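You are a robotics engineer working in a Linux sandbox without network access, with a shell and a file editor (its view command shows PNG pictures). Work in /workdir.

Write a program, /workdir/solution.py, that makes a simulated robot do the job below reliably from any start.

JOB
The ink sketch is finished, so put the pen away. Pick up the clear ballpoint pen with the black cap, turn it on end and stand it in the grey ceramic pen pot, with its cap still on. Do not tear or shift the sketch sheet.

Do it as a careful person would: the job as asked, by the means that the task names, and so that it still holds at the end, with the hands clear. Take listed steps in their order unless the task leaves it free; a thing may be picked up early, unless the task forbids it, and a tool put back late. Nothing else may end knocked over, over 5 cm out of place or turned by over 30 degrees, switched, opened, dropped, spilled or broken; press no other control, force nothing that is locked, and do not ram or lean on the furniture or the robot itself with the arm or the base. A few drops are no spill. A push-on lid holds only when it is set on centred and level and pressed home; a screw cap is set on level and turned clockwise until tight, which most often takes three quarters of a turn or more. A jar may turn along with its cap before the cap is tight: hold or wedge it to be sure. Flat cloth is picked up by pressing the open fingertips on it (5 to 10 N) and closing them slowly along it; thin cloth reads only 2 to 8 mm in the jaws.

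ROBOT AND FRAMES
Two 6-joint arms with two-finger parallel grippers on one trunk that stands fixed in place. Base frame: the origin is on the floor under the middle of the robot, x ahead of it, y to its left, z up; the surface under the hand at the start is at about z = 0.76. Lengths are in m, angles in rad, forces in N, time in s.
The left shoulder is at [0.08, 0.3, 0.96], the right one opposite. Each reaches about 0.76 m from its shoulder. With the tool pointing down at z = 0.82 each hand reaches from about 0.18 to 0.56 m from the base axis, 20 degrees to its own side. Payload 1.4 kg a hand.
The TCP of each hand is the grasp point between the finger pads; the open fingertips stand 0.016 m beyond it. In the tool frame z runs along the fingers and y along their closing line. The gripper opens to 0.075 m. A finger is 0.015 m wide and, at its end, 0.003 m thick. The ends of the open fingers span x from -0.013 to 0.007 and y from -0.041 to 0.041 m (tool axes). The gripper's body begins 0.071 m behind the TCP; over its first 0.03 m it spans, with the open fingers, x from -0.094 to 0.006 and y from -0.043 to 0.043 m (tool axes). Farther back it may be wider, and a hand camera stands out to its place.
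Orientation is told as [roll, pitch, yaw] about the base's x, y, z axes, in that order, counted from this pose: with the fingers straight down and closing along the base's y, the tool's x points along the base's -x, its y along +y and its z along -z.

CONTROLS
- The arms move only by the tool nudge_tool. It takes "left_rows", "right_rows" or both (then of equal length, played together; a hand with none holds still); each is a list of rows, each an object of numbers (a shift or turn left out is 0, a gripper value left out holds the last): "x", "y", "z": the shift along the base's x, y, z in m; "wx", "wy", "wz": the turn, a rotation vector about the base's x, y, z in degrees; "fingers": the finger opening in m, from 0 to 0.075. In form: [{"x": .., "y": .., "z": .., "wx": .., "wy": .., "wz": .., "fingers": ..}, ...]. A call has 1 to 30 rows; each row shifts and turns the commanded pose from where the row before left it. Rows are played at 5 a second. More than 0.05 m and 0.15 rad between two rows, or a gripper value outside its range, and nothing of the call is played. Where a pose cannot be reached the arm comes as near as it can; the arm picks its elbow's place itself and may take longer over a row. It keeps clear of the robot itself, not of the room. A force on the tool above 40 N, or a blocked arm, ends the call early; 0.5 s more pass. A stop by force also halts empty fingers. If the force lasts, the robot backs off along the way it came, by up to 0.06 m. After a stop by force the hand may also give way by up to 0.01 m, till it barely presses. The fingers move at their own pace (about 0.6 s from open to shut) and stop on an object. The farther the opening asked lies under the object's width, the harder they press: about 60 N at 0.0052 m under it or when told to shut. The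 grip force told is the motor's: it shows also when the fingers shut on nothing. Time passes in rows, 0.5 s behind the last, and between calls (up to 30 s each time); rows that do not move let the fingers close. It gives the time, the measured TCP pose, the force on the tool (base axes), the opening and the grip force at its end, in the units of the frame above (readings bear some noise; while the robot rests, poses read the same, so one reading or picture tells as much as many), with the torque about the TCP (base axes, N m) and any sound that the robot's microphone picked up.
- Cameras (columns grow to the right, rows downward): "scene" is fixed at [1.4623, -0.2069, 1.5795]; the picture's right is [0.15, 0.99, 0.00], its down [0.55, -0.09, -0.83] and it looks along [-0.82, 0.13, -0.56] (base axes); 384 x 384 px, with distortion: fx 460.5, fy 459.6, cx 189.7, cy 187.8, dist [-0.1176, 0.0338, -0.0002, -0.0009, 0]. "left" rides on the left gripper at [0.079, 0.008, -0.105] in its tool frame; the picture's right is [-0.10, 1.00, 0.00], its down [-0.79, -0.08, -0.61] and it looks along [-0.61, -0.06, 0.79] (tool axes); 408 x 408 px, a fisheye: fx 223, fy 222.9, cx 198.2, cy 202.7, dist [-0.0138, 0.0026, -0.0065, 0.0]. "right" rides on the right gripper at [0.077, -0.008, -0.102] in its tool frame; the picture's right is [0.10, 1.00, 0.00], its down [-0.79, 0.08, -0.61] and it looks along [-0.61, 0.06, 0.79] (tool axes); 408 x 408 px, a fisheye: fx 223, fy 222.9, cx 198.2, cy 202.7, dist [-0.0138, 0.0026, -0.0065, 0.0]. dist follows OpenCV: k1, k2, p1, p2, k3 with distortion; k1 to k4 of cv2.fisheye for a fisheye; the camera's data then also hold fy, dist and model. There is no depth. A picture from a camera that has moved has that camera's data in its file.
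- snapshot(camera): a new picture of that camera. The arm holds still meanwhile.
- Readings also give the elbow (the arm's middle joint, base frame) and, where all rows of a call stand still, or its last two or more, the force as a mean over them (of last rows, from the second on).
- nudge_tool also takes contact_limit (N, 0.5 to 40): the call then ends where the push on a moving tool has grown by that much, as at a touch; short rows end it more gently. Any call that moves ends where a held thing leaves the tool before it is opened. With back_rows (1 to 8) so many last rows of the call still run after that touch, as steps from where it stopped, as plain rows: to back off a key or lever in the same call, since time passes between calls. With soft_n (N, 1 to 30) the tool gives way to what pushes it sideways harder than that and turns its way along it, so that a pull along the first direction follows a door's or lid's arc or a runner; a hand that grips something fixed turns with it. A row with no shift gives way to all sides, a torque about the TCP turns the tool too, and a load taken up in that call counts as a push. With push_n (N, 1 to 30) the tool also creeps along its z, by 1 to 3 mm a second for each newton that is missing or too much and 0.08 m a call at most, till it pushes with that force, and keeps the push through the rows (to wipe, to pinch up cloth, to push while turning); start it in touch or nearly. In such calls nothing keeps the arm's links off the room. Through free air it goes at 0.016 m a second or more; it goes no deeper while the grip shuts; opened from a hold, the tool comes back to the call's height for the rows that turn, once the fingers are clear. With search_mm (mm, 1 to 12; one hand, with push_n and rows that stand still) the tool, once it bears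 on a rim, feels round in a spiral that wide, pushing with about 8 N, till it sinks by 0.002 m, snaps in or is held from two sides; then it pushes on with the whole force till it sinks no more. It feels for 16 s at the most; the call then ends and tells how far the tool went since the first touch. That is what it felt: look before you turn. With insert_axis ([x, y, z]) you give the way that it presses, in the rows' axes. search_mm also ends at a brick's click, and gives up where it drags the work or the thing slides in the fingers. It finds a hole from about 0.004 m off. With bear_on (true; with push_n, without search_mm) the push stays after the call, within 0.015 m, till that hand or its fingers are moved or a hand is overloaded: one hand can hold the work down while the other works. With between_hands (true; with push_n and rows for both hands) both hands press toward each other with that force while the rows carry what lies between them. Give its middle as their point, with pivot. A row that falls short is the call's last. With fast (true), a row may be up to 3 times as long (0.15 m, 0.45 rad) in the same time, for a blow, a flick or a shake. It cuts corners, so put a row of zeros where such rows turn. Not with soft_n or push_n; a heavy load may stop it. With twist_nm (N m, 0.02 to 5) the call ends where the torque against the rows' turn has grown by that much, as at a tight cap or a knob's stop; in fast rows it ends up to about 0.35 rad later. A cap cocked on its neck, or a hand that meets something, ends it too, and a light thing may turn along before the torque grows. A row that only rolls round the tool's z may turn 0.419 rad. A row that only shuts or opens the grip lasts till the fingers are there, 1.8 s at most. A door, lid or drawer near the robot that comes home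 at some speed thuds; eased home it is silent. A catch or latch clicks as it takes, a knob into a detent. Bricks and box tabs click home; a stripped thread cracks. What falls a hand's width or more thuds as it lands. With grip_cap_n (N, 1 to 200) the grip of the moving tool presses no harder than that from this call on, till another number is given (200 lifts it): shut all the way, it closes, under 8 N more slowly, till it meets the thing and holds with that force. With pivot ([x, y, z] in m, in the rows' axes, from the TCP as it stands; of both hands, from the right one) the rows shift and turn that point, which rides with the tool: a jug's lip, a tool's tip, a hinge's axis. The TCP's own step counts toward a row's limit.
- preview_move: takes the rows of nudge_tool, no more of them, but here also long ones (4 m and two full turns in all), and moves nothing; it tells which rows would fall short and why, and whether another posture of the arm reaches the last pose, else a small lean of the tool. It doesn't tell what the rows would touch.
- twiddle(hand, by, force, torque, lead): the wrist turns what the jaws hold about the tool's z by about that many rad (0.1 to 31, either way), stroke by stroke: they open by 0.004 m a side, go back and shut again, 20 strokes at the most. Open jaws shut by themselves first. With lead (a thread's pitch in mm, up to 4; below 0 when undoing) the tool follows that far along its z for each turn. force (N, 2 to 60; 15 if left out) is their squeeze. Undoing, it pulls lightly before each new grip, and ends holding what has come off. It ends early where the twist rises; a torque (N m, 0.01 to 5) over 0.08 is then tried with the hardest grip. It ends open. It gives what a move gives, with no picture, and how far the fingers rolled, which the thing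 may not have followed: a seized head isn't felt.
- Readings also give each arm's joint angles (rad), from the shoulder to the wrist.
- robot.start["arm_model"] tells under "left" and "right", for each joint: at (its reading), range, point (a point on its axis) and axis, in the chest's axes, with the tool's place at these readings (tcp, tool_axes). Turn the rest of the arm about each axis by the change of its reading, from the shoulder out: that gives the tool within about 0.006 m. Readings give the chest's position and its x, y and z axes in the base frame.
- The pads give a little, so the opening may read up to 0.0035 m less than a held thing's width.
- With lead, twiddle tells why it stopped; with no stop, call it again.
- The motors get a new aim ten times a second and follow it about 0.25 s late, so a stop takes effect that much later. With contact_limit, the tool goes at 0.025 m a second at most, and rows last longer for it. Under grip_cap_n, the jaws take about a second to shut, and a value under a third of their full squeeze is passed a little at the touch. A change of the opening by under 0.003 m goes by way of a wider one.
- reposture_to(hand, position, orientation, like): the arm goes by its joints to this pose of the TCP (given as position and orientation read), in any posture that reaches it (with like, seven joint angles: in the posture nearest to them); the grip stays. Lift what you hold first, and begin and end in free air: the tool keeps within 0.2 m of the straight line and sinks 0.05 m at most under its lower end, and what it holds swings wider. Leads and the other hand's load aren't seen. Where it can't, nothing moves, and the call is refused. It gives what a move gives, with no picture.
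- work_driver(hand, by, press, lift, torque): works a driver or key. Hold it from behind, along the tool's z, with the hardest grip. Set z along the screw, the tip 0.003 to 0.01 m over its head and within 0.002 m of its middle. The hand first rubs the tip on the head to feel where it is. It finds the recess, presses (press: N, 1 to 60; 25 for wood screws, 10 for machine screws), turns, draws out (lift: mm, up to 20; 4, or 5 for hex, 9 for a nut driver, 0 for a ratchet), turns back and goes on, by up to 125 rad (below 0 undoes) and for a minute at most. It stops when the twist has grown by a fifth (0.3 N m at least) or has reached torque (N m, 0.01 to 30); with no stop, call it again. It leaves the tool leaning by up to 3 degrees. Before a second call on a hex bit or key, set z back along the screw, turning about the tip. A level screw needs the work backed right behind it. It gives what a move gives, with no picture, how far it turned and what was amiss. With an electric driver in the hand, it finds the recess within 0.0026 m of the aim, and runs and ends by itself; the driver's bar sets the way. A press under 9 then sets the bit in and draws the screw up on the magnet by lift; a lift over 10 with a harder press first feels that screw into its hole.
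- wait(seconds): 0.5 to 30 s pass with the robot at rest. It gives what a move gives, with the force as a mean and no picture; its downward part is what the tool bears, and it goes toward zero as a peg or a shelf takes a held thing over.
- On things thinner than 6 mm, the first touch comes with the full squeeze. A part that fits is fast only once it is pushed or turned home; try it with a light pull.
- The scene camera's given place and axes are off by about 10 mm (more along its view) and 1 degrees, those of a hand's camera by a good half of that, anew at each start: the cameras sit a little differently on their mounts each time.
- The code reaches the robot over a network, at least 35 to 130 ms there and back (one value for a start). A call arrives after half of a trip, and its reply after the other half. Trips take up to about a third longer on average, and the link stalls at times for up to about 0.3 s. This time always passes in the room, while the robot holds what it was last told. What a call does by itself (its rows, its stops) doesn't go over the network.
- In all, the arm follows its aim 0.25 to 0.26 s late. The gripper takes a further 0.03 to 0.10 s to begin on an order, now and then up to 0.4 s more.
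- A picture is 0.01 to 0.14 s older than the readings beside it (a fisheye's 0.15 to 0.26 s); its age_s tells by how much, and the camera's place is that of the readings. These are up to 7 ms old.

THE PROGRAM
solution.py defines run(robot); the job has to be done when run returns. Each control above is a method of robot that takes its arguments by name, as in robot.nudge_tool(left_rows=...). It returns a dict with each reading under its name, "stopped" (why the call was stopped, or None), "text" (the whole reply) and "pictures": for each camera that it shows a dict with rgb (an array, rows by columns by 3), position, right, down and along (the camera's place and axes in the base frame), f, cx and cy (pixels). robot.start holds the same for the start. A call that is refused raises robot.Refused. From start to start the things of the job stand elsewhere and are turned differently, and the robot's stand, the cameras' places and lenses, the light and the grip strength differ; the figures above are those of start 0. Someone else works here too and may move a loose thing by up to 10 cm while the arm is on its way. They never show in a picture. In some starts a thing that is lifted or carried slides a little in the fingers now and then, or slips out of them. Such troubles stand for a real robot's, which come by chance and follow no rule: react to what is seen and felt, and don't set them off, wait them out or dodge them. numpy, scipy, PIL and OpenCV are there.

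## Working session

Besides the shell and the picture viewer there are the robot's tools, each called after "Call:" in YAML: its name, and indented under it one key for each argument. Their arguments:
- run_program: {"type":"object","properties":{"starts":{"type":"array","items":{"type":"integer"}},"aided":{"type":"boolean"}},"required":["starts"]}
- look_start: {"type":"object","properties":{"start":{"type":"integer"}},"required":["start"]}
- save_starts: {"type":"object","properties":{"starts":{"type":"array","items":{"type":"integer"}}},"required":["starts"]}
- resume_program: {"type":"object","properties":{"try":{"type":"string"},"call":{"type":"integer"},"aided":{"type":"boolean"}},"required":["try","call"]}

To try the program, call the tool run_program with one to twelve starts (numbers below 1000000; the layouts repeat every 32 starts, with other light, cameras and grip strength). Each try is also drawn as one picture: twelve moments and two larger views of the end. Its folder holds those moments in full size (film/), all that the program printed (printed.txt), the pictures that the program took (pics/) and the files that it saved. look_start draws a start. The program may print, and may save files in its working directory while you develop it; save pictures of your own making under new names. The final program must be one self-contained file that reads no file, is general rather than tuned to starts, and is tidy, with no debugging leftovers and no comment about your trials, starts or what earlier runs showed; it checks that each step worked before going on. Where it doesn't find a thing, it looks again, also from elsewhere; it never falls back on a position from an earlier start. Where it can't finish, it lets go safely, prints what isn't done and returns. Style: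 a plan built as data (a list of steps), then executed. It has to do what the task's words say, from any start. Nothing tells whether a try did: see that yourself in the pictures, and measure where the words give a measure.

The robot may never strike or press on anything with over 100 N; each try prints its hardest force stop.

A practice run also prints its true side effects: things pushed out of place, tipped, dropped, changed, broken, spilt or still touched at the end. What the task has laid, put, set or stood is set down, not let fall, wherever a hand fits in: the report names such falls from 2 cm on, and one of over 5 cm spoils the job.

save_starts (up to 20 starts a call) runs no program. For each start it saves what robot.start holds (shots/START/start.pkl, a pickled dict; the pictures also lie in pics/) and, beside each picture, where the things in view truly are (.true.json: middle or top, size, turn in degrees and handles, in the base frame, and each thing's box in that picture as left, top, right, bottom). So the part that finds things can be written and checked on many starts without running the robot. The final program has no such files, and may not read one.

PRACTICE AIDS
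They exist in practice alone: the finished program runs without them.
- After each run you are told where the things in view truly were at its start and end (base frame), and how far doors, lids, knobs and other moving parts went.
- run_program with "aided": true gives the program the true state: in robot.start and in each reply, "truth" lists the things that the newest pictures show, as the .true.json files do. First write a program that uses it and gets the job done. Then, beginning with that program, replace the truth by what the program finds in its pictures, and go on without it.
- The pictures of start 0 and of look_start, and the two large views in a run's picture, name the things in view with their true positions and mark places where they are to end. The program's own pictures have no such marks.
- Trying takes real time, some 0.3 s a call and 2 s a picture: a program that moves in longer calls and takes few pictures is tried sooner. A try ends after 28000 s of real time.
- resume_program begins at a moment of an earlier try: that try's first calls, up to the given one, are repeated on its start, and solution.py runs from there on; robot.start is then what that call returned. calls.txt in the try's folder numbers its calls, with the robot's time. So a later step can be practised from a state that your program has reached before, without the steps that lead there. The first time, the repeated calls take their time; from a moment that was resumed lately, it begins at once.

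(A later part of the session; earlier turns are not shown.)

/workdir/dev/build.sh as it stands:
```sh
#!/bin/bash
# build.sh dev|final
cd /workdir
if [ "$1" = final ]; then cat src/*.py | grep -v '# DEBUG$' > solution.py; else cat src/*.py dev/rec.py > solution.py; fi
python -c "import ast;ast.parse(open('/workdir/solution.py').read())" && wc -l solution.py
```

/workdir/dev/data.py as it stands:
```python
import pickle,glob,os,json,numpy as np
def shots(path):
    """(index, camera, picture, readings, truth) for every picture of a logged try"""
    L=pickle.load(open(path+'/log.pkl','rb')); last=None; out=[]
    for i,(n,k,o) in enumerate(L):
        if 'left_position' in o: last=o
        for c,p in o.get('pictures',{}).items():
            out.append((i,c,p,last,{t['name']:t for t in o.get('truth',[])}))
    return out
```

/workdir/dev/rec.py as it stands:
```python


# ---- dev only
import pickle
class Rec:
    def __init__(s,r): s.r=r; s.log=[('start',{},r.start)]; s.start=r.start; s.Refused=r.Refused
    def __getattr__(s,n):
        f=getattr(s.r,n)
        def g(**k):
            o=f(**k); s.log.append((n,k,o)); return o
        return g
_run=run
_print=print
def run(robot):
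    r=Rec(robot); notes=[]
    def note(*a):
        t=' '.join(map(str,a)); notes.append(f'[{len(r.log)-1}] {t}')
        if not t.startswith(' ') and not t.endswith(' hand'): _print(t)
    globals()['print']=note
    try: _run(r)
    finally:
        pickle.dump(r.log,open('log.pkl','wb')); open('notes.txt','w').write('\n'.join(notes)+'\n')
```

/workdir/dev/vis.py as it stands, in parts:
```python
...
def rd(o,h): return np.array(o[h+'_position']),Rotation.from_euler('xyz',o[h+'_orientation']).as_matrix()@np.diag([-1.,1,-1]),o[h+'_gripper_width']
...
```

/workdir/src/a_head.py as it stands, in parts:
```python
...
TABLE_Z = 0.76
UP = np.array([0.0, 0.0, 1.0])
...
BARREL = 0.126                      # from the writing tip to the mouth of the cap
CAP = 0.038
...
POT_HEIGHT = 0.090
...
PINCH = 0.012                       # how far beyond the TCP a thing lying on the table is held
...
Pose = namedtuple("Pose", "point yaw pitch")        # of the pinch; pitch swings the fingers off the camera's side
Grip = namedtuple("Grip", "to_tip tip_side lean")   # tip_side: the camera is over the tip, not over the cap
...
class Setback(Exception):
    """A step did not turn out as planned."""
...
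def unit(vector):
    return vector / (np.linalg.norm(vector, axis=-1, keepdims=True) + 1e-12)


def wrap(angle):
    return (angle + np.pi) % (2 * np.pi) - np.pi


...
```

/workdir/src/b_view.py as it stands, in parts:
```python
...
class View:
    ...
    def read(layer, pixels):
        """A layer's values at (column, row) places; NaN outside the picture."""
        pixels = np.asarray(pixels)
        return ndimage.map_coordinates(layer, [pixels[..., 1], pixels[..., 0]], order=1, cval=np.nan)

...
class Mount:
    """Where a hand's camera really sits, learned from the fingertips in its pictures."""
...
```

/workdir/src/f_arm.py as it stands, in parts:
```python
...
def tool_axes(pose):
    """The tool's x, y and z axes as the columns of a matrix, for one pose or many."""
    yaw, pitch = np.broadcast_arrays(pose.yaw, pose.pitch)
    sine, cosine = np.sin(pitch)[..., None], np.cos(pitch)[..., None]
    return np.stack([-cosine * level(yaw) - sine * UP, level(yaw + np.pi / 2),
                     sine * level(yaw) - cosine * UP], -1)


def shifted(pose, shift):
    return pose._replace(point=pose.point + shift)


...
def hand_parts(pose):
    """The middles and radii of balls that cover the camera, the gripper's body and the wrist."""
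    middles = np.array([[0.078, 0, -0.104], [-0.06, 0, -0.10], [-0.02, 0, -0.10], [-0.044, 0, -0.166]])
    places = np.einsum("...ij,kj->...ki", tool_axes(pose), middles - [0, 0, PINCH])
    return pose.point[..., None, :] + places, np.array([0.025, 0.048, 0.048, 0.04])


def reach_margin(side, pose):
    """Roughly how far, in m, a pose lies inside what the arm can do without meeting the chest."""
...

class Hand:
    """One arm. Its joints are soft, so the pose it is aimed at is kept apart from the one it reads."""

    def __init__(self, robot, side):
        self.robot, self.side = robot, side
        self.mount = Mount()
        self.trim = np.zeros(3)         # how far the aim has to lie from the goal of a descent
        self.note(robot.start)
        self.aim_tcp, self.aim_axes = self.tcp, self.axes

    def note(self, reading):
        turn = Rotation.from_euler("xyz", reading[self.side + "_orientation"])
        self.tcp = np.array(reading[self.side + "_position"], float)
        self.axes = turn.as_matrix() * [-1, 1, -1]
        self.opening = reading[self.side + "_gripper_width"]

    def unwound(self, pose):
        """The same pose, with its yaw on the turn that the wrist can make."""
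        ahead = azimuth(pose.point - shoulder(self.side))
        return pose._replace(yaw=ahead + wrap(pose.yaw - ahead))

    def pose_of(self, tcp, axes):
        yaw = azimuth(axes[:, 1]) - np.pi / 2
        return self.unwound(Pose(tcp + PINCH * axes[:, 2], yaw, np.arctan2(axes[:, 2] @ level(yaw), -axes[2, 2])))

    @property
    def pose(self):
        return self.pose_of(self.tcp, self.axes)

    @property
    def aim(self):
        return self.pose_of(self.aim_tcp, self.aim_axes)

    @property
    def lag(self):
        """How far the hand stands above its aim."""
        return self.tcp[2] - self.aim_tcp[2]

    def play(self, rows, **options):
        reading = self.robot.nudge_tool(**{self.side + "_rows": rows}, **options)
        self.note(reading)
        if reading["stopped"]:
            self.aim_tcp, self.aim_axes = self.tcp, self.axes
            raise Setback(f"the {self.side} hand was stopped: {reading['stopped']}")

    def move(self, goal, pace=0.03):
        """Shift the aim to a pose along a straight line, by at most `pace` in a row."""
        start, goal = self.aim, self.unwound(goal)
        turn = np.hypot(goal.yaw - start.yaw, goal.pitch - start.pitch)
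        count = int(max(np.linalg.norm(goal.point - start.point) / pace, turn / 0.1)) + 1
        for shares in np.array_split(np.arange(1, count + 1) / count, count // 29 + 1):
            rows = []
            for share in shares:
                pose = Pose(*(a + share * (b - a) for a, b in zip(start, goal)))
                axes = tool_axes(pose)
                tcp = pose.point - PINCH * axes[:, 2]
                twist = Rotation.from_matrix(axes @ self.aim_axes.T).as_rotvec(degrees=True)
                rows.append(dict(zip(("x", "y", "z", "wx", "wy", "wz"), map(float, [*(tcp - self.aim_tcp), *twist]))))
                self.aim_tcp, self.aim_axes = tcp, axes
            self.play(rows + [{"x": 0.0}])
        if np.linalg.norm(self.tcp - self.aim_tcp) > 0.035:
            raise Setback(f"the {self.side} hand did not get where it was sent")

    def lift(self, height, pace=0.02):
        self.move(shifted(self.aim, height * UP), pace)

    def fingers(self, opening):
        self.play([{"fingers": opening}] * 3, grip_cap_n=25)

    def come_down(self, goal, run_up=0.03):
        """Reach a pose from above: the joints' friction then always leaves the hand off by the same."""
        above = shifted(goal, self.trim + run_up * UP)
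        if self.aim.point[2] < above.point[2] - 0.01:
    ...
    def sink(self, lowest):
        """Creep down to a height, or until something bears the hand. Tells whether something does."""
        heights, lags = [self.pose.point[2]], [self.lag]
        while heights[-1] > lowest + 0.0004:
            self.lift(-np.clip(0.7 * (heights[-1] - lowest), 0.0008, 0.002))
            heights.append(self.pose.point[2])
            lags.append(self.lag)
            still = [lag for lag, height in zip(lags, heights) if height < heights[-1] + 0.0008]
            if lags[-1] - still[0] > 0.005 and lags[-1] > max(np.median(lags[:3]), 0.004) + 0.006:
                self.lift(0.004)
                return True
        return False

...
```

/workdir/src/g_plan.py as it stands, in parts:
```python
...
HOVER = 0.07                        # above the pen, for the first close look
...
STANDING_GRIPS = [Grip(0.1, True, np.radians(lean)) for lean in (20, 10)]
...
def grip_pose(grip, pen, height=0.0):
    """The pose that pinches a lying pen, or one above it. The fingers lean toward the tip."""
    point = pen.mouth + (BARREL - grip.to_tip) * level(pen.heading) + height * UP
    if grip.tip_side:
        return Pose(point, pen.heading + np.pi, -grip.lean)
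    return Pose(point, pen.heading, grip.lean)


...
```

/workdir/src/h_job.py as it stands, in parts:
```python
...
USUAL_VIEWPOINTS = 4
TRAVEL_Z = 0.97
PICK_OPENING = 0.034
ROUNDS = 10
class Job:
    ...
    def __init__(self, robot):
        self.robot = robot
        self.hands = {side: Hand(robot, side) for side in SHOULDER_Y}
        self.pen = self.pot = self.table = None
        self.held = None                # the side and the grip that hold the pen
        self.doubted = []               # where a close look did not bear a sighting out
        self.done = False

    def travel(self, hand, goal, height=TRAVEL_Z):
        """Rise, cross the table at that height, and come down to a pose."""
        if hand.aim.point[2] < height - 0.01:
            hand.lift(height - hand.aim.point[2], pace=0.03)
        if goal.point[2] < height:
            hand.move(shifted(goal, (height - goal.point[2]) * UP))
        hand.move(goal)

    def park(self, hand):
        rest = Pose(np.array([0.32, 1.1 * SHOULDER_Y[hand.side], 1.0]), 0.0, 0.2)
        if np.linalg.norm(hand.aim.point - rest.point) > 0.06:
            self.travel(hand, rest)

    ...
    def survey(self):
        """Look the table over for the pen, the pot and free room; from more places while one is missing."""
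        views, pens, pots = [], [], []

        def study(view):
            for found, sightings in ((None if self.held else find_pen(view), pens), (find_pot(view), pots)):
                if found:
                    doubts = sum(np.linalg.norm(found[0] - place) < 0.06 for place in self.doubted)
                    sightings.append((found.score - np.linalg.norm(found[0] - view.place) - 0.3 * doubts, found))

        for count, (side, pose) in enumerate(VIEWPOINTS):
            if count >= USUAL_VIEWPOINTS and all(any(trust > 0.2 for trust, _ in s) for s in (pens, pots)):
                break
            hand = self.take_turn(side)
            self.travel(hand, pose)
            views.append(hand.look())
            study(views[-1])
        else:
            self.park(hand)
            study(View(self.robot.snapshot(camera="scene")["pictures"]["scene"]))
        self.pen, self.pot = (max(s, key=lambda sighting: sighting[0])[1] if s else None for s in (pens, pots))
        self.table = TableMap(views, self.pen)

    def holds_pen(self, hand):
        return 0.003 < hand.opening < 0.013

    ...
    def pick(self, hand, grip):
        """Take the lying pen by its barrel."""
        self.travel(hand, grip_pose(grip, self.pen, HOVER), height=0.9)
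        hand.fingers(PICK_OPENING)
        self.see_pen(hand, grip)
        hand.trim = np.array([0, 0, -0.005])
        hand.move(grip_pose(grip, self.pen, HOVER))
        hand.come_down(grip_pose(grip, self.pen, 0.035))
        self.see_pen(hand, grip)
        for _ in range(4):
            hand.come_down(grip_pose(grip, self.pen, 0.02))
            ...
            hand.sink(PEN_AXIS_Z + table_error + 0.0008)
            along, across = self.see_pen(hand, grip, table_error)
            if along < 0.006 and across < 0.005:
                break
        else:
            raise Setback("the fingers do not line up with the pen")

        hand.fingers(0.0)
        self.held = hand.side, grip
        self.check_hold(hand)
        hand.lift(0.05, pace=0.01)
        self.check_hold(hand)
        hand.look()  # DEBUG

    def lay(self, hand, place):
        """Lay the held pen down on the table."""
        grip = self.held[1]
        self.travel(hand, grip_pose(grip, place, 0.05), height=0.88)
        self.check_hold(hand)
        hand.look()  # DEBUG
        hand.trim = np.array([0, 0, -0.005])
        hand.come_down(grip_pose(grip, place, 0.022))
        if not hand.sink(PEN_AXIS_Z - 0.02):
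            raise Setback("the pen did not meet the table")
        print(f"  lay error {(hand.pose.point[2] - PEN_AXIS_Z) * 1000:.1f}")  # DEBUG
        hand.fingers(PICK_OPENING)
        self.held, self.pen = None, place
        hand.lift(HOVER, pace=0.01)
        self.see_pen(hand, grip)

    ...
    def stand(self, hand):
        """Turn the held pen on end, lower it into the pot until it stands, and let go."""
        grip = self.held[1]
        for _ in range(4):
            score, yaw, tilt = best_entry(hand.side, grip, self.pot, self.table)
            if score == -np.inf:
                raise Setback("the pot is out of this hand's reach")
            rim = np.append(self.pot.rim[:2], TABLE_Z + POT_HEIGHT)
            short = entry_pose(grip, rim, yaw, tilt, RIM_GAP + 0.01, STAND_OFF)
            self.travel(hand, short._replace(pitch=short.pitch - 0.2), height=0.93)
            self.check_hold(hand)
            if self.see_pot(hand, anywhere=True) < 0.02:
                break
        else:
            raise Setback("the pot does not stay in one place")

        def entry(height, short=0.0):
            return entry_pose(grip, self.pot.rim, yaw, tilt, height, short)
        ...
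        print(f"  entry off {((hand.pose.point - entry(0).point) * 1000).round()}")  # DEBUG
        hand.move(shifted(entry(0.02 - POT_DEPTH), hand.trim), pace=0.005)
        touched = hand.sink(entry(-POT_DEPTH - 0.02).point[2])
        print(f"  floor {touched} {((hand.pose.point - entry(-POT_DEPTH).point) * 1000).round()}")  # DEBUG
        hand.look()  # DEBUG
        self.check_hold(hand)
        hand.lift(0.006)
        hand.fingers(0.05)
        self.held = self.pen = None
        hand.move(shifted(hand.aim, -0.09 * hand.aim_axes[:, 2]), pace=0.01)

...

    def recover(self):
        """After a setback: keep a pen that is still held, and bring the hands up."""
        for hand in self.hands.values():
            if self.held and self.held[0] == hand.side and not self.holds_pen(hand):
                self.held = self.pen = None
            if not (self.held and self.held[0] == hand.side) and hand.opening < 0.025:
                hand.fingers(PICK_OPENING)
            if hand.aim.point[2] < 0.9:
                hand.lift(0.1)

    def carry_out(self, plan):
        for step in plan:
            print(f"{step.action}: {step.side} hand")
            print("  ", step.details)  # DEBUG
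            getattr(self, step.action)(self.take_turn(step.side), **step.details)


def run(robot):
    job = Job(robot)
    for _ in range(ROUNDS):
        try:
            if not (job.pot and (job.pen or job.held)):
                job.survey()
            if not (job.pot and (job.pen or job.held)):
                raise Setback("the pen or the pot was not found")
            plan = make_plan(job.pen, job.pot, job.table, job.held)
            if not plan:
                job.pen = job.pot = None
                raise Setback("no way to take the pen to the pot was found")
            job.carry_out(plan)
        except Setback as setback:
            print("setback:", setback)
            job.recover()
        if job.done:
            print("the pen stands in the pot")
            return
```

```bash
cd /workdir && python - <<'EOF'
import pickle
L=pickle.load(open('runs/008_start5/log.pkl','rb'))
print(L[72][2].keys()); print(L[72][2]['text'][:400]); print(repr(L[72][2]['stopped']))
EOF
python - <<'EOF'
s=open('/workdir/src/f_arm.py').read()
s=s.replace('''class Hand:
''','''def lowest_point(pose, grip):
    """The height of the lowest part of the hand and of the pen in it."""
    parts, radii = hand_parts(pose)
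    hanging = 0.006
    if grip:
        dip = np.sin(grip.lean + (pose.pitch if grip.tip_side else -pose.pitch))
        hanging = hanging + np.maximum(grip.to_tip * dip, (grip.to_tip - BARREL - CAP) * dip)
    return np.minimum((parts[..., 2] - radii).min(-1), pose.point[..., 2] - hanging)


def route(side, start, goal, grip):
    """Poses that lead from start to goal, in reach and over what stands on the table: up, across and down."""
    ends = np.array([[*pose.point, pose.yaw, pose.pitch] for pose in (start, goal)])
    best = np.array([ends[0], ends[0], ends.mean(axis=0), ends[1], ends[1]])
    spread = np.array([[0, 0, 0, 0, 0], [0, 0, 0.05, 0, 0.15], [0.04, 0.04, 0.05, 0.3, 0.3],
                       [0, 0, 0.05, 0, 0.15], [0, 0, 0, 0, 0]])
    floor = np.array([lowest_point(start, grip), np.inf, np.inf, lowest_point(goal, grip)])
    floor = np.minimum(floor, TABLE_Z + POT_HEIGHT + 0.025)[:, None]
    shares = np.linspace(0, 1, 7)[:, None]
    random = np.random.default_rng(0)
    for scale in (1, 1, 0.6, 0.4, 0.25, 0.15):
        ways = best + scale * spread * np.vstack([np.zeros((1, 5, 5)), random.normal(size=(200, 5, 5))])
        legs = np.diff(ways, axis=1)
        samples = ways[:, :-1, None] + shares * legs[:, :, None]
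        poses = Pose(samples[..., :3], samples[..., 3], samples[..., 4])
        tight = np.maximum(0.025 - reach_margin(side, poses), 0)
        low = np.maximum(floor - lowest_point(poses, grip), 0)
        length = np.linalg.norm(legs * [1, 1, 1, 0.1, 0.1], axis=-1).sum(-1)
        best = ways[np.argmin(length + ((30 * tight) ** 2 + (20 * low) ** 2).sum((1, 2)))]
    return [Pose(way[:3], way[3], way[4]) for way in best[1:]]


class Hand:
''')
a=s.index("    def play(self"); b=s.index("    def fingers(self")
s=s[:a]+'''    def play(self, rows, **options):
        reading = self.robot.nudge_tool(**{self.side + "_rows": rows}, **options)
        self.note(reading)
        trouble = reading["stopped"] or ("out of reach" in reading["text"] and "out of reach")
        if trouble or np.linalg.norm(self.tcp - self.aim_tcp) > 0.035:
            self.aim_tcp, self.aim_axes = self.tcp, self.axes
            raise Setback(f"the {self.side} hand did not finish its move ({trouble or 'held back'})")

    def move(self, *goals, pace=0.03):
        """Shift the aim through some poses along straight lines, by at most `pace` in a row."""
        poses = [self.aim]
        for goal in goals:
            start = poses[-1]
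            goal = goal._replace(yaw=start.yaw + wrap(goal.yaw - start.yaw))
            turn = np.hypot(goal.yaw - start.yaw, goal.pitch - start.pitch)
            count = int(max(np.linalg.norm(goal.point - start.point) / pace, turn / 0.1)) + 1
            poses += [Pose(*(a + (b - a) * (k + 1) / count for a, b in zip(start, goal))) for k in range(count)]
        for first in range(1, len(poses), 29):
            rows = []
            for pose in poses[first:first + 29]:
                axes = tool_axes(pose)
                tcp = pose.point - PINCH * axes[:, 2]
                twist = Rotation.from_matrix(axes @ self.aim_axes.T).as_rotvec(degrees=True)
                rows.append(dict(zip(("x", "y", "z", "wx", "wy", "wz"), map(float, [*(tcp - self.aim_tcp), *twist]))))
                self.aim_tcp, self.aim_axes = tcp, axes
            self.play(rows + [{"x": 0.0}])

    def travel(self, goal):
        self.move(*route(self.side, self.aim, self.unwound(goal), self.grip))

    def lift(self, height, pace=0.02):
        self.move(shifted(self.aim, height * UP), pace=pace)

'''+s[b:]
s=s.replace('''        self.mount = Mount()
''','''        self.mount = Mount()
        self.grip = None                # how it holds the pen, if it does
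''')
s=s.replace('''            if lags[-1] - still[0] > 0.005 and lags[-1] > max(np.median(lags[:3]), 0.004) + 0.006:
''','''            pressed = lags[-1] - max(np.median(lags[:3]), 0.004)
            if pressed > (0.006 if lags[-1] - still[0] > 0.005 else 0.009):
''')
open('/workdir/src/f_arm.py','w').write(s)

s=open('/workdir/src/h_job.py').read()
a=s.index("    def travel(self"); b=s.index("    def park(self")
s=s[:a]+'''    @property
    def held(self):
        """The side and the grip that hold the pen, or None."""
        return next(((side, hand.grip) for side, hand in self.hands.items() if hand.grip), None)

'''+s[b:]
s=s.replace("        self.held = None                # the side and the grip that hold the pen\n","")
s=s.replace("TRAVEL_Z = 0.97\n","")
s=s.replace("self.travel(hand, rest)","hand.travel(rest)").replace("self.travel(hand, pose)","hand.travel(pose)")
s=s.replace("self.travel(hand, grip_pose(grip, self.pen, HOVER), height=0.9)","hand.travel(grip_pose(grip, self.pen, HOVER))")
s=s.replace("self.travel(hand, grip_pose(grip, place, 0.05), height=0.88)","hand.travel(grip_pose(grip, place, 0.05))")
s=s.replace("self.travel(hand, short._replace(pitch=short.pitch - 0.2), height=0.93)","hand.travel(short._replace(pitch=short.pitch - 0.2))")
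s=s.replace("self.held = hand.side, grip","hand.grip = grip").replace("grip = self.held[1]","grip = hand.grip")
s=s.replace("self.held, self.pen = None, place","hand.grip, self.pen = None, place").replace("self.held = self.pen = None\n        hand.move","hand.grip = self.pen = None\n        hand.move")
a=s.index("    def recover(self"); b=s.index("    def carry_out(self")
s=s[:a]+'''    def recover(self):
        """After a setback: keep a pen that is still held, and bring the hands up."""
        for hand in self.hands.values():
            if hand.grip and not self.holds_pen(hand):
                hand.grip = self.pen = None
            if not hand.grip and hand.opening < 0.025:
                hand.fingers(PICK_OPENING)
            if hand.aim.point[2] < 0.83:
                hand.lift(0.83 - hand.aim.point[2])

'''+s[b:]
s=s.replace('''        try:
            if not (job.pot and (job.pen or job.held)):
                job.survey()''','''        try:
            job.recover()
            if not (job.pot and (job.pen or job.held)):
                job.survey()''').replace('''            print("setback:", setback)
            job.recover()
''','''            print("setback:", setback)
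''')
open('/workdir/src/h_job.py','w').write(s)
EOF
cat > dev/t_route.py <<'EOF'
from vis import *
def P(x,y,z,a,b): return Pose(np.array([x,y,z]),np.radians(a),np.radians(b))
g=STANDING_GRIPS[0]
for side,a,b,gr in [('left',P(.458,.137,.82,60,-20),P(.45,.11,.835,-120,-20),None),('right',P(.394,-.013,.82,128,-20),P(.6,-.27,.985,2,58),g),('right',P(.32,-.33,1.0,0,11),P(.39,-.04,.835,120,-20),None),
   ('left',P(.4,.3,.873,0,0),P(.32,.33,1.0,0,11),None),('left',P(.5,.16,.82,-68,20),P(.38,-.03,.815,-60,20),Grip(.1,False,np.radians(20))),('right',P(.6,-.27,.985,2,58),P(.61,-.29,.985,0,58),g)]:
    t=time.time(); r=route(side,a,b,gr); print(side,'%.2fs'%(time.time()-t))
    for p,q in zip([a]+r,r):
        s=np.linspace(0,1,20); Q=Pose(p.point+s[:,None]*(q.point-p.point),p.yaw+s*(q.yaw-p.yaw),p.pitch+s*(q.pitch-p.pitch))
        print('   ',q.point.round(3),np.degrees([q.yaw,q.pitch]).round(),'margin %.3f low %.3f'%(reach_margin(side,Q).min(),lowest_point(Q,gr).min()))
EOF
cd dev; python t_route.py
```

```text
dict_keys(['stopped', 'text', 'time', 'left_position', 'left_orientation', 'left_force', 'left_moment', 'left_gripper_width', 'left_grip_force', 'left_joint angles', 'left_elbow', 'left hand out of reach, approached as far as the arm can', 'right_position', 'right_orientation', 'right_force', 'right_moment', 'right_gripper_width', 'right_grip_force', 'right_joint angles', 'right_elbow', "left joints allow a turn about the tool's z of", 'chest position', 'chest axes', 'truth', 'pictures'])
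time: 93.7
left_position: [0.4609, 0.1388, 0.9147]
left_orientation: [-0.017, 0.342, 0.86]
left_force: [-3.2, -0.3, -0.4]
left_moment: [-0.01, 0.02, 0.03]
left_gripper_width: 0.0338
left_grip_force: 0.1
left_joint angles: [0.183, 0.922, 0.0, 0.852, 1.532, 1.267, 1.021]
left_elbow: [0.2861, 0.2579, 1.1202]
left hand out of reach, approached as far as the arm can: row 3 (row 3: joint 4 at its end (1
None
left 0.05s
    [0.458 0.137 0.88 ] [60. -7.] margin 0.035 low 0.814
    [0.451 0.1   0.902] [-48.  38.] margin 0.032 low 0.874
    [0.45  0.11  0.886] [-120.   -8.] margin 0.034 low 0.880
    [0.45  0.11  0.835] [-120.  -20.] margin 0.040 low 0.829
right 0.05s
    [ 0.394 -0.013  0.882] [128. -20.] margin 0.027 low 0.814
    [ 0.422 -0.142  0.948] [87. 17.] margin 0.025 low 0.876
    [ 0.6   -0.27   0.982] [ 2. 53.] margin 0.039 low 0.877
    [ 0.6   -0.27   0.985] [ 2. 58.] margin 0.113 low 0.880
right 0.05s
    [ 0.32  -0.33   0.998] [ 0. 11.] margin 0.032 low 0.992
    [ 0.328 -0.195  0.936] [60. 12.] margin 0.032 low 0.930
    [ 0.39  -0.04   0.879] [120. -15.] margin 0.033 low 0.873
    [ 0.39  -0.04   0.835] [120. -20.] margin 0.033 low 0.829
left 0.05s
    [0.4  0.3  0.88] [0. 1.] margin 0.058 low 0.867
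    [0.347 0.325 0.955] [2. 5.] margin 0.041 low 0.874
    [0.32  0.33  0.999] [ 0. 11.] margin 0.033 low 0.949
    [0.32 0.33 1.  ] [ 0. 11.] margin 0.032 low 0.993
left 0.05s
    [0.5   0.16  0.883] [-68.  19.] margin 0.063 low 0.814
    [0.427 0.044 0.883] [-59.  23.] margin 0.063 low 0.874
    [ 0.38  -0.03   0.883] [-60.  22.] margin 0.090 low 0.874
    [ 0.38  -0.03   0.815] [-60.  20.] margin 0.090 low 0.809
right 0.05s
    [ 0.6   -0.27   0.985] [ 2. 58.] margin 0.132 low 0.881
    [ 0.605 -0.28   0.985] [ 1. 58.] margin 0.128 low 0.881
    [ 0.61  -0.29   0.985] [ 0. 58.] margin 0.124 low 0.881
    [ 0.61  -0.29   0.985] [ 0. 58.] margin 0.124 low 0.881
```

```bash
cd /workdir && dev/build.sh dev && cat > dev/track.py <<'EOF'
"""truth of pen/pot at each picture, pen in tool frame"""
import sys,pickle,numpy as np
sys.path.insert(0,'/workdir/dev')
from vis import *
for run in sys.argv[1:]:
    L=pickle.load(open(f'/workdir/runs/{run}/log.pkl','rb')); notes={}
    for l in open(f'/workdir/runs/{run}/notes.txt'):
        if l.startswith('[') and 'seen' not in l and '{' not in l: i,t=l[1:].split(']',1); notes.setdefault(int(i),[]).append(t.strip())
    print('==',run); lp=lq=None; lh=None; out=[]
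    for i,(n,k,o) in enumerate(L):
        T={t['name']:t for t in o.get('truth',[])}
        if 'left_position' in o: last=o
        if 'pen pot' in T:
            q=np.array(T['pen pot']['centre'])
            if lq is None or np.linalg.norm(q-lq)>0.0015: out.append(f'\n[{i}] POT {q}'); lq=q
        if n in('snapshot','start') and 'ballpoint pen' in T:
            p=np.array(T['ballpoint pen']['centre']); c=np.array(T['pen cap']['centre']) if 'pen cap' in T else None
            h=k.get('camera')
            if h in('left','right') and 0.003<last[h+'_gripper_width']<0.02 and c is not None:
                t,A,w=rd(last,h); u=unit(p-c); tip=p+0.073*u
                out.append(f'\n[{i}] held {h[0]} tip(tool) {((tip-t)@A*1e3).round()} ang {np.degrees(np.arctan2(u@A[:,2],abs(u@A[:,0]))):.0f} tip {tip.round(3)} w {w}')
            elif lp is None or np.linalg.norm(p-lp)>0.002: out.append(f'\n[{i}] PEN {p} {c}'); lp=p
        for t in notes.get(i,[]): out.append(f' | {t}')
    print(''.join(out).strip())
EOF
```

```text
986 solution.py
```

Call:
run_program:
  starts: [0,2,4,5,6,7]
  aided: true

```text
start 0: the program ran to its end; ended at 190 s after 148 calls; force stops 0; side effects: none; picture: runs/009_start0/film.png
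truly, at the start (base frame, m): ballpoint pen middle [0.512, 0.141, 0.765], turned -51.0 degrees; pen pot middle [0.665, -0.274, 0.805], turned 172.0 degrees; model stand middle [0.519, 0.639, 0.43], turned 0.0 degrees; curtain ring middle [0.405, 0.435, 0.839], slid to 0.0 (shut 0.0, open -0.15); curtain ring middle [0.345, 0.435, 0.839], slid to -0.0 (shut 0.0, open -0.094); curtain ring middle [0.485, 0.435, 0.839], slid to 0.0 (shut 0.0, open -0.226); pen cap middle [0.484, 0.207, 0.766], turned -50.0 degrees; curtain ring middle [0.303, 0.435, 0.839], slid to -0.0 (shut 0.0, open -0.056); block magnet middle [0.46, 0.19, 0.763], turned 3.0 degrees; curtain ring middle [0.26, 0.435, 0.839], slid to -0.0 (shut 0.0, open -0.017); wing nut middle [0.333, -0.12, 0.816], turned 0.0 degrees; washer middle [0.333, -0.12, 0.804], turned 0.0 degrees; washer middle [0.333, -0.12, 0.802], turned 0.0 degrees; hex lock nut middle [0.333, -0.12, 0.797], turned 0.0 degrees; block magnet middle [0.464, -0.137, 0.763], turned 24.0 degrees; curtain ring middle [0.646, 0.435, 0.839], slid to 0.0 (shut 0.0, open -0.379)
truly, at the end (base frame, m): ballpoint pen middle [0.657, -0.281, 0.826], turned -145.0 degrees; pen pot middle [0.665, -0.274, 0.805], turned 171.0 degrees; model stand middle [0.519, 0.639, 0.43], turned 0.0 degrees; curtain ring middle [0.485, 0.435, 0.839], slid to 0.0 (shut 0.0, open -0.226); wing nut middle [0.333, -0.12, 0.816], turned 0.0 degrees; washer middle [0.333, -0.12, 0.804], turned 0.0 degrees; washer middle [0.333, -0.12, 0.802], turned 0.0 degrees; hex lock nut middle [0.333, -0.12, 0.797], turned 0.0 degrees; curtain ring middle [0.568, 0.435, 0.839], slid to 0.0 (shut 0.0, open -0.305); pen cap middle [0.622, -0.297, 0.887], turned -145.0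 degrees; block magnet middle [0.464, -0.137, 0.763], turned 24.0 degrees; block magnet middle [0.458, 0.031, 0.763], turned 76.0 degrees
truly, parts that move: curtain ring slides from 0 (shut) to -150 (open) mm: 0 at the start, 0 to 0 on the way, 0 at the end; curtain ring slides from 0 (shut) to -94 (open) mm: -0 at the start, -0 to -0 on the way, -0 at the end; curtain ring slides from 0 (shut) to -226 (open) mm: 0 at the start, 0 to 0 on the way, 0 at the end; curtain ring slides from 0 (shut) to -56 (open) mm: -0 at the start, -0 to -0 on the way, -0 at the end; curtain ring slides from 0 (shut) to -17 (open) mm: -0 at the start, -0 to -0 on the way, -0 at the end; curtain ring slides from 0 (shut) to -379 (open) mm: 0 at the start, 0 to 0 on the way, 0 at the end; curtain ring slides from 0 (shut) to -305 (open) mm: 0 at the start, 0 to 0 on the way, 0 at the end; model turntable turns from 0 (shut) to 90 (open) degrees: 0 at the start, 0 to 0 on the way, 0 at the end
the pen stands in the pot

start 2: the program ran to its end; ended at 195 s after 153 calls; force stops 0; side effects: none; picture: runs/009_start2/film.png
truly, at the start (base frame, m): ballpoint pen middle [0.562, 0.141, 0.765], turned -51.0 degrees; pen pot middle [0.721, -0.24, 0.805], turned 167.0 degrees; model stand middle [0.569, 0.639, 0.43], turned 0.0 degrees; curtain ring middle [0.395, 0.435, 0.839], slid to -0.0 (shut 0.0, open -0.094); curtain ring middle [0.353, 0.435, 0.839], slid to -0.0 (shut 0.0, open -0.056); curtain ring middle [0.455, 0.435, 0.839], slid to 0.0 (shut 0.0, open -0.15); curtain ring middle [0.31, 0.435, 0.839], slid to -0.0 (shut 0.0, open -0.017); wing nut middle [0.383, -0.12, 0.816], turned 0.0 degrees; curtain ring middle [0.535, 0.435, 0.839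], slid to 0.0 (shut 0.0, open -0.226); washer middle [0.383, -0.12, 0.804], turned 0.0 degrees; washer middle [0.383, -0.12, 0.802], turned 0.0 degrees; hex lock nut middle [0.383, -0.12, 0.797], turned 0.0 degrees; block magnet middle [0.51, 0.19, 0.763], turned 3.0 degrees; pen cap middle [0.534, 0.207, 0.766], turned -50.0 degrees; block magnet middle [0.514, -0.137, 0.763], turned 24.0 degrees; curtain ring middle [0.618, 0.435, 0.839], slid to 0.0 (shut 0.0, open -0.305)
truly, at the end (base frame, m): ballpoint pen middle [0.713, -0.248, 0.826], turned -177.0 degrees; pen pot middle [0.721, -0.24, 0.805], turned 166.0 degrees; model stand middle [0.569, 0.639, 0.43], turned 0.0 degrees; curtain ring middle [0.395, 0.435, 0.839], slid to -0.0 (shut 0.0, open -0.094); curtain ring middle [0.455, 0.435, 0.839], slid to 0.0 (shut 0.0, open -0.15); wing nut middle [0.383, -0.12, 0.816], turned 0.0 degrees; curtain ring middle [0.535, 0.435, 0.839], slid to 0.0 (shut 0.0, open -0.226); washer middle [0.383, -0.12, 0.804], turned 0.0 degrees; washer middle [0.383, -0.12, 0.802], turned 0.0 degrees; hex lock nut middle [0.383, -0.12, 0.797], turned 0.0 degrees; block magnet middle [0.51, 0.189, 0.763], turned 3.0 degrees; block magnet middle [0.514, -0.137, 0.763], turned 24.0 degrees; pen cap middle [0.68, -0.266, 0.887], turned -177.0 degrees; model turntable middle [0.5, 0.699, 0.901], turned to 0.0 degrees (shut 0.0, open 90.0); block magnet middle [0.508, 0.031, 0.763], turned 76.0 degrees
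truly, parts that move: curtain ring slides from 0 (shut) to -94 (open) mm: -0 at the start, -0 to -0 on the way, -0 at the end; curtain ring slides from 0 (shut) to -56 (open) mm: -0 at the start, -0 to -0 on the way, -0 at the end; curtain ring slides from 0 (shut) to -150 (open) mm: 0 at the start, 0 to 0 on the way, 0 at the end; curtain ring slides from 0 (shut) to -17 (open) mm: -0 at the start, -0 to -0 on the way, -0 at the end; curtain ring slides from 0 (shut) to -226 (open) mm: 0 at the start, 0 to 0 on the way, 0 at the end; curtain ring slides from 0 (shut) to -305 (open) mm: 0 at the start, 0 to 0 on the way, 0 at the end; model turntable turns from 0 (shut) to 90 (open) degrees: 0 at the start, 0 to 0 on the way, 0 at the end; curtain ring slides from 0 (shut) to -379 (open) mm: 0 at the start, 0 to 0 on the way, 0 at the end
the pen stands in the pot

start 4: the program ran to its end; ended at 196 s after 158 calls; force stops 0; side effects: none; picture: runs/009_start4/film.png
truly, at the start (base frame, m): ballpoint pen middle [0.462, 0.141, 0.765], turned -51.0 degrees; pen pot middle [0.504, -0.363, 0.805], turned -61.0 degrees; model stand middle [0.469, 0.639, 0.43], turned 0.0 degrees; curtain ring middle [0.435, 0.435, 0.839], slid to 0.0 (shut 0.0, open -0.226); curtain ring middle [0.355, 0.435, 0.839], slid to 0.0 (shut 0.0, open -0.15); pen cap middle [0.434, 0.207, 0.766], turned -50.0 degrees; block magnet middle [0.41, 0.19, 0.763], turned 3.0 degrees; curtain ring middle [0.295, 0.435, 0.839], slid to -0.0 (shut 0.0, open -0.094); curtain ring middle [0.518, 0.435, 0.839], slid to 0.0 (shut 0.0, open -0.305); curtain ring middle [0.253, 0.435, 0.839], slid to -0.0 (shut 0.0, open -0.056); block magnet middle [0.414, -0.137,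 0.763], turned 24.0 degrees; wing nut middle [0.283, -0.12, 0.816], turned 0.0 degrees; washer middle [0.283, -0.12, 0.804], turned 0.0 degrees; washer middle [0.283, -0.12, 0.802], turned 0.0 degrees; hex lock nut middle [0.283, -0.12, 0.797], turned 0.0 degrees; curtain ring middle [0.596, 0.435, 0.839], slid to 0.0 (shut 0.0, open -0.379)
truly, at the end (base frame, m): ballpoint pen middle [0.495, -0.357, 0.826], turned 118.0 degrees; pen pot middle [0.504, -0.363, 0.805], turned -61.0 degrees; model stand middle [0.469, 0.639, 0.43], turned 0.0 degrees; pen cap middle [0.46, -0.342, 0.887], turned 118.0 degrees; curtain ring middle [0.435, 0.435, 0.839], slid to 0.0 (shut 0.0, open -0.226); curtain ring middle [0.518, 0.435, 0.839], slid to 0.0 (shut 0.0, open -0.305); wing nut middle [0.283, -0.12, 0.816], turned 0.0 degrees; washer middle [0.283, -0.12, 0.804], turned 0.0 degrees; hex lock nut middle [0.283, -0.12, 0.797], turned 0.0 degrees; block magnet middle [0.41, 0.19, 0.763], turned 3.0 degrees; block magnet middle [0.414, -0.137, 0.763], turned 24.0 degrees; pebble middle [0.445, 0.665, 0.917], turned 40.0 degrees; model turntable middle [0.4, 0.699, 0.901], turned to 0.0 degrees (shut 0.0, open 90.0); block magnet middle [0.408, 0.031, 0.763], turned 76.0 degrees; plaster cube middle [0.37, 0.735, 0.937], turned 25.0 degrees; plaster wedge middle [0.664, 0.552, 0.897], turned 15.0 degrees
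truly, parts that move: curtain ring slides from 0 (shut) to -226 (open) mm: 0 at the start, 0 to 0 on the way, 0 at the end; curtain ring slides from 0 (shut) to -150 (open) mm: 0 at the start, 0 to 0 on the way, 0 at the end; curtain ring slides from 0 (shut) to -94 (open) mm: -0 at the start, -0 to -0 on the way, -0 at the end; curtain ring slides from 0 (shut) to -305 (open) mm: 0 at the start, 0 to 0 on the way, 0 at the end; curtain ring slides from 0 (shut) to -56 (open) mm: -0 at the start, -0 to -0 on the way, -0 at the end; curtain ring slides from 0 (shut) to -379 (open) mm: 0 at the start, 0 to 0 on the way, 0 at the end; model turntable turns from 0 (shut) to 90 (open) degrees: 0 at the start, 0 to 0 on the way, 0 at the end; curtain ring slides from 0 (shut) to -439 (open) mm: 0 at the start, 0 to 0 on the way, 0 at the end
the pen stands in the pot

start 5: the program ran to its end; ended at 200 s after 152 calls; force stops 0; side effects: none; picture: runs/009_start5/film.png
truly, at the start (base frame, m): ballpoint pen middle [0.263, 0.391, 0.765], turned -6.0 degrees; pen pot middle [0.548, 0.016, 0.805], turned 26.0 degrees; model stand middle [-0.085, 0.748, 0.43], turned 45.0 degrees; sketch sheet middle [0.389, 0.354, 0.76], its own corners [[0.432, 0.149, 0.76], [0.601, 0.318, 0.76], [0.354, 0.566, 0.76], [0.177, 0.389, 0.76]], 100% lying open; block magnet middle [0.301, 0.275, 0.763], turned 121.0 degrees; block magnet middle [0.425, 0.16, 0.763], turned 69.0 degrees; push pin middle [0.595, 0.319, 0.773], turned 45.0 degrees; wing nut middle [0.32, 0.08, 0.816], turned 45.0 degrees; washer middle [0.32, 0.08, 0.804], turned 45.0 degrees; washer middle [0.32, 0.08, 0.802], turned 45.0 degrees; hex lock nut middle [0.32, 0.08, 0.797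], turned 45.0 degrees; pen cap middle [0.196, 0.418, 0.766], turned -5.0 degrees; push pin middle [0.352, 0.56, 0.773], turned 45.0 degrees; push pin middle [0.574, 0.547, 0.769], turned -65.0 degrees; pin dish middle [0.573, 0.559, 0.767], turned 45.0 degrees; eraser middle [0.675, 0.463, 0.766], turned 115.0 degrees
truly, at the end (base frame, m): ballpoint pen middle [0.542, 0.025, 0.826], turned 92.0 degrees; pen pot middle [0.548, 0.016, 0.805], turned 26.0 degrees; model stand middle [-0.085, 0.748, 0.43], turned 45.0 degrees; block magnet middle [0.301, 0.275, 0.763], turned 121.0 degrees; sketch sheet middle [0.389, 0.354, 0.76], its own corners [[0.432, 0.149, 0.76], [0.601, 0.318, 0.76], [0.354, 0.566, 0.76], [0.177, 0.389, 0.76]], 100% lying open; wing nut middle [0.32, 0.08, 0.816], turned 45.0 degrees; block magnet middle [0.425, 0.16, 0.763], turned 69.0 degrees; washer middle [0.32, 0.08, 0.802], turned 45.0 degrees; hex lock nut middle [0.32, 0.08, 0.797], turned 45.0 degrees; pen cap middle [0.519, 0.056, 0.886], turned 92.0 degrees; push pin middle [0.595, 0.319, 0.773], turned 45.0 degrees; desk lamp switch middle [0.444, 0.656, 0.831], turned to -22.0 degrees (shut -22.0, open 22.0); pin dish middle [0.573, 0.559, 0.767], turned 45.0 degrees
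truly, parts that move: desk lamp switch turns from -22 (shut) to 22 (open) degrees: -22 at the start, -22 to -22 on the way, -22 at the end; curtain ring slides from 0 (shut) to -226 (open) mm: 0 at the start, 0 to 0 on the way, 0 at the end; curtain ring slides from 0 (shut) to -305 (open) mm: 0 at the start, 0 to 0 on the way, 0 at the end; desk lamp arm turns from 0 (shut) to 120 (open) degrees: 0 at the start, 0 to 0 on the way, 0 at the end
the pen stands in the pot

start 6: the program ran to its end; ended at 200 s after 156 calls; force stops 0; side effects: none; picture: runs/009_start6/film.png
truly, at the start (base frame, m): ballpoint pen middle [0.562, 0.141, 0.765], turned -51.0 degrees; pen pot middle [0.677, -0.296, 0.805], turned -15.0 degrees; model stand middle [0.569, 0.639, 0.43], turned 0.0 degrees; curtain ring middle [0.395, 0.435, 0.839], slid to -0.0 (shut 0.0, open -0.094); curtain ring middle [0.353, 0.435, 0.839], slid to -0.0 (shut 0.0, open -0.056); curtain ring middle [0.455, 0.435, 0.839], slid to 0.0 (shut 0.0, open -0.15); curtain ring middle [0.31, 0.435, 0.839], slid to -0.0 (shut 0.0, open -0.017); wing nut middle [0.383, -0.12, 0.816], turned 0.0 degrees; washer middle [0.383, -0.12, 0.804], turned 0.0 degrees; washer middle [0.383, -0.12, 0.802], turned 0.0 degrees; hex lock nut middle [0.383, -0.12, 0.797], turned 0.0 degrees; block magnet middle [0.51, 0.19, 0.763], turned 3.0 degrees; pen cap middle [0.534, 0.207, 0.766], turned -50.0 degrees; block magnet middle [0.514, -0.137, 0.763], turned 24.0 degrees; curtain ring middle [0.618, 0.435, 0.839], slid to 0.0 (shut 0.0, open -0.305); block magnet middle [0.507, 0.031, 0.763], turned 76.0 degrees
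truly, at the end (base frame, m): ballpoint pen middle [0.666, -0.297, 0.826], turned -44.0 degrees; pen pot middle [0.677, -0.295, 0.805], turned -14.0 degrees; model stand middle [0.569, 0.639, 0.43], turned 0.0 degrees; curtain ring middle [0.395, 0.435, 0.839], slid to -0.0 (shut 0.0, open -0.094); curtain ring middle [0.455, 0.435, 0.839], slid to 0.0 (shut 0.0, open -0.15); wing nut middle [0.383, -0.12, 0.816], turned 0.0 degrees; curtain ring middle [0.535, 0.435, 0.839], slid to 0.0 (shut 0.0, open -0.226); washer middle [0.383, -0.12, 0.804], turned 0.0 degrees; washer middle [0.383, -0.12, 0.802], turned 0.0 degrees; hex lock nut middle [0.383, -0.12, 0.797], turned 0.0 degrees; pen cap middle [0.629, -0.292, 0.887], turned -44.0 degrees; block magnet middle [0.51, 0.189, 0.763], turned 3.0 degrees; block magnet middle [0.514, -0.137, 0.763], turned 24.0 degrees; pebble middle [0.545, 0.665, 0.917], turned 40.0 degrees; model turntable middle [0.5, 0.699, 0.901], turned to 0.0 degrees (shut 0.0, open 90.0); block magnet middle [0.508, 0.031, 0.763], turned 76.0 degrees
truly, parts that move: curtain ring slides from 0 (shut) to -94 (open) mm: -0 at the start, -0 to -0 on the way, -0 at the end; curtain ring slides from 0 (shut) to -56 (open) mm: -0 at the start, -0 to -0 on the way, -0 at the end; curtain ring slides from 0 (shut) to -150 (open) mm: 0 at the start, 0 to 0 on the way, 0 at the end; curtain ring slides from 0 (shut) to -17 (open) mm: -0 at the start, -0 to -0 on the way, -0 at the end; curtain ring slides from 0 (shut) to -305 (open) mm: 0 at the start, 0 to 0 on the way, 0 at the end; curtain ring slides from 0 (shut) to -226 (open) mm: 0 at the start, 0 to 0 on the way, 0 at the end; model turntable turns from 0 (shut) to 90 (open) degrees: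 0 at the start, 0 to 0 on the way, 0 at the end; curtain ring slides from 0 (shut) to -379 (open) mm: 0 at the start, 0 to 0 on the way, 0 at the end
the pen stands in the pot

start 7: the program ran to its end; ended at 423 s after 334 calls; force stops 0; side effects: none; picture: runs/009_start7/film.png
truly, at the start (base frame, m): ballpoint pen middle [0.512, 0.141, 0.765], turned -51.0 degrees; pen pot middle [0.475, -0.31, 0.805], turned 47.0 degrees; model stand middle [0.519, 0.639, 0.43], turned 0.0 degrees; curtain ring middle [0.405, 0.435, 0.839], slid to 0.0 (shut 0.0, open -0.15); curtain ring middle [0.345, 0.435, 0.839], slid to -0.0 (shut 0.0, open -0.094); curtain ring middle [0.485, 0.435, 0.839], slid to 0.0 (shut 0.0, open -0.226); curtain ring middle [0.303, 0.435, 0.839], slid to -0.0 (shut 0.0, open -0.056); pen cap middle [0.484, 0.207, 0.766], turned -50.0 degrees; block magnet middle [0.46, 0.19, 0.763], turned 3.0 degrees; curtain ring middle [0.26, 0.435, 0.839], slid to -0.0 (shut 0.0, open -0.017); wing nut middle [0.333, -0.12, 0.816], turned 0.0 degrees; washer middle [0.333, -0.12, 0.804], turned 0.0 degrees; washer middle [0.333, -0.12, 0.802], turned 0.0 degrees; hex lock nut middle [0.333, -0.12, 0.797], turned 0.0 degrees; block magnet middle [0.464, -0.137, 0.763], turned 24.0 degrees; curtain ring middle [0.568, 0.435, 0.839], slid to 0.0 (shut 0.0, open -0.305)
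truly, at the end (base frame, m): ballpoint pen middle [0.469, -0.286, 0.826], turned 55.0 degrees; pen pot middle [0.479, -0.28, 0.805], turned 47.0 degrees; model stand middle [0.519, 0.639, 0.43], turned 0.0 degrees; pen cap middle [0.431, -0.289, 0.887], turned 55.0 degrees; curtain ring middle [0.303, 0.435, 0.839], slid to -0.0 (shut 0.0, open -0.056); curtain ring middle [0.26, 0.435, 0.839], slid to -0.0 (shut 0.0, open -0.017); curtain ring middle [0.345, 0.435, 0.839], slid to -0.0 (shut 0.0, open -0.094); curtain ring middle [0.405, 0.435, 0.839], slid to 0.0 (shut 0.0, open -0.15); curtain ring middle [0.485, 0.435, 0.839], slid to 0.0 (shut 0.0, open -0.226); wing nut middle [0.333, -0.12, 0.816], turned 0.0 degrees; block magnet middle [0.459, 0.189, 0.763], turned 3.0 degrees; curtain ring middle [0.568, 0.435, 0.839], slid to 0.0 (shut 0.0, open -0.305); block magnet middle [0.464, -0.137, 0.763], turned 24.0 degrees; pebble middle [0.495, 0.665, 0.917], turned 40.0 degrees; block magnet middle [0.457, 0.031, 0.763], turned 76.0 degrees; model turntable middle [0.45, 0.699, 0.901], turned to 0.0 degrees (shut 0.0, open 90.0)
truly, parts that move: curtain ring slides from 0 (shut) to -150 (open) mm: 0 at the start, 0 to 0 on the way, 0 at the end; curtain ring slides from 0 (shut) to -94 (open) mm: -0 at the start, -0 to -0 on the way, -0 at the end; curtain ring slides from 0 (shut) to -226 (open) mm: 0 at the start, 0 to 0 on the way, 0 at the end; curtain ring slides from 0 (shut) to -56 (open) mm: -0 at the start, -0 to -0 on the way, -0 at the end; curtain ring slides from 0 (shut) to -17 (open) mm: -0 at the start, -0 to -0 on the way, -0 at the end; curtain ring slides from 0 (shut) to -305 (open) mm: 0 at the start, 0 to 0 on the way, 0 at the end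; curtain ring slides from 0 (shut) to -379 (open) mm: 0 at the start, 0 to 0 on the way, 0 at the end; curtain ring slides from 0 (shut) to -439 (open) mm: 0 at the start, 0 to 0 on the way, 0 at the end
setback: the left hand did not finish its move (out of reach)
setback: the right hand did not finish its move (held back)
setback: the right hand did not finish its move (held back)
the pen stands in the pot
```

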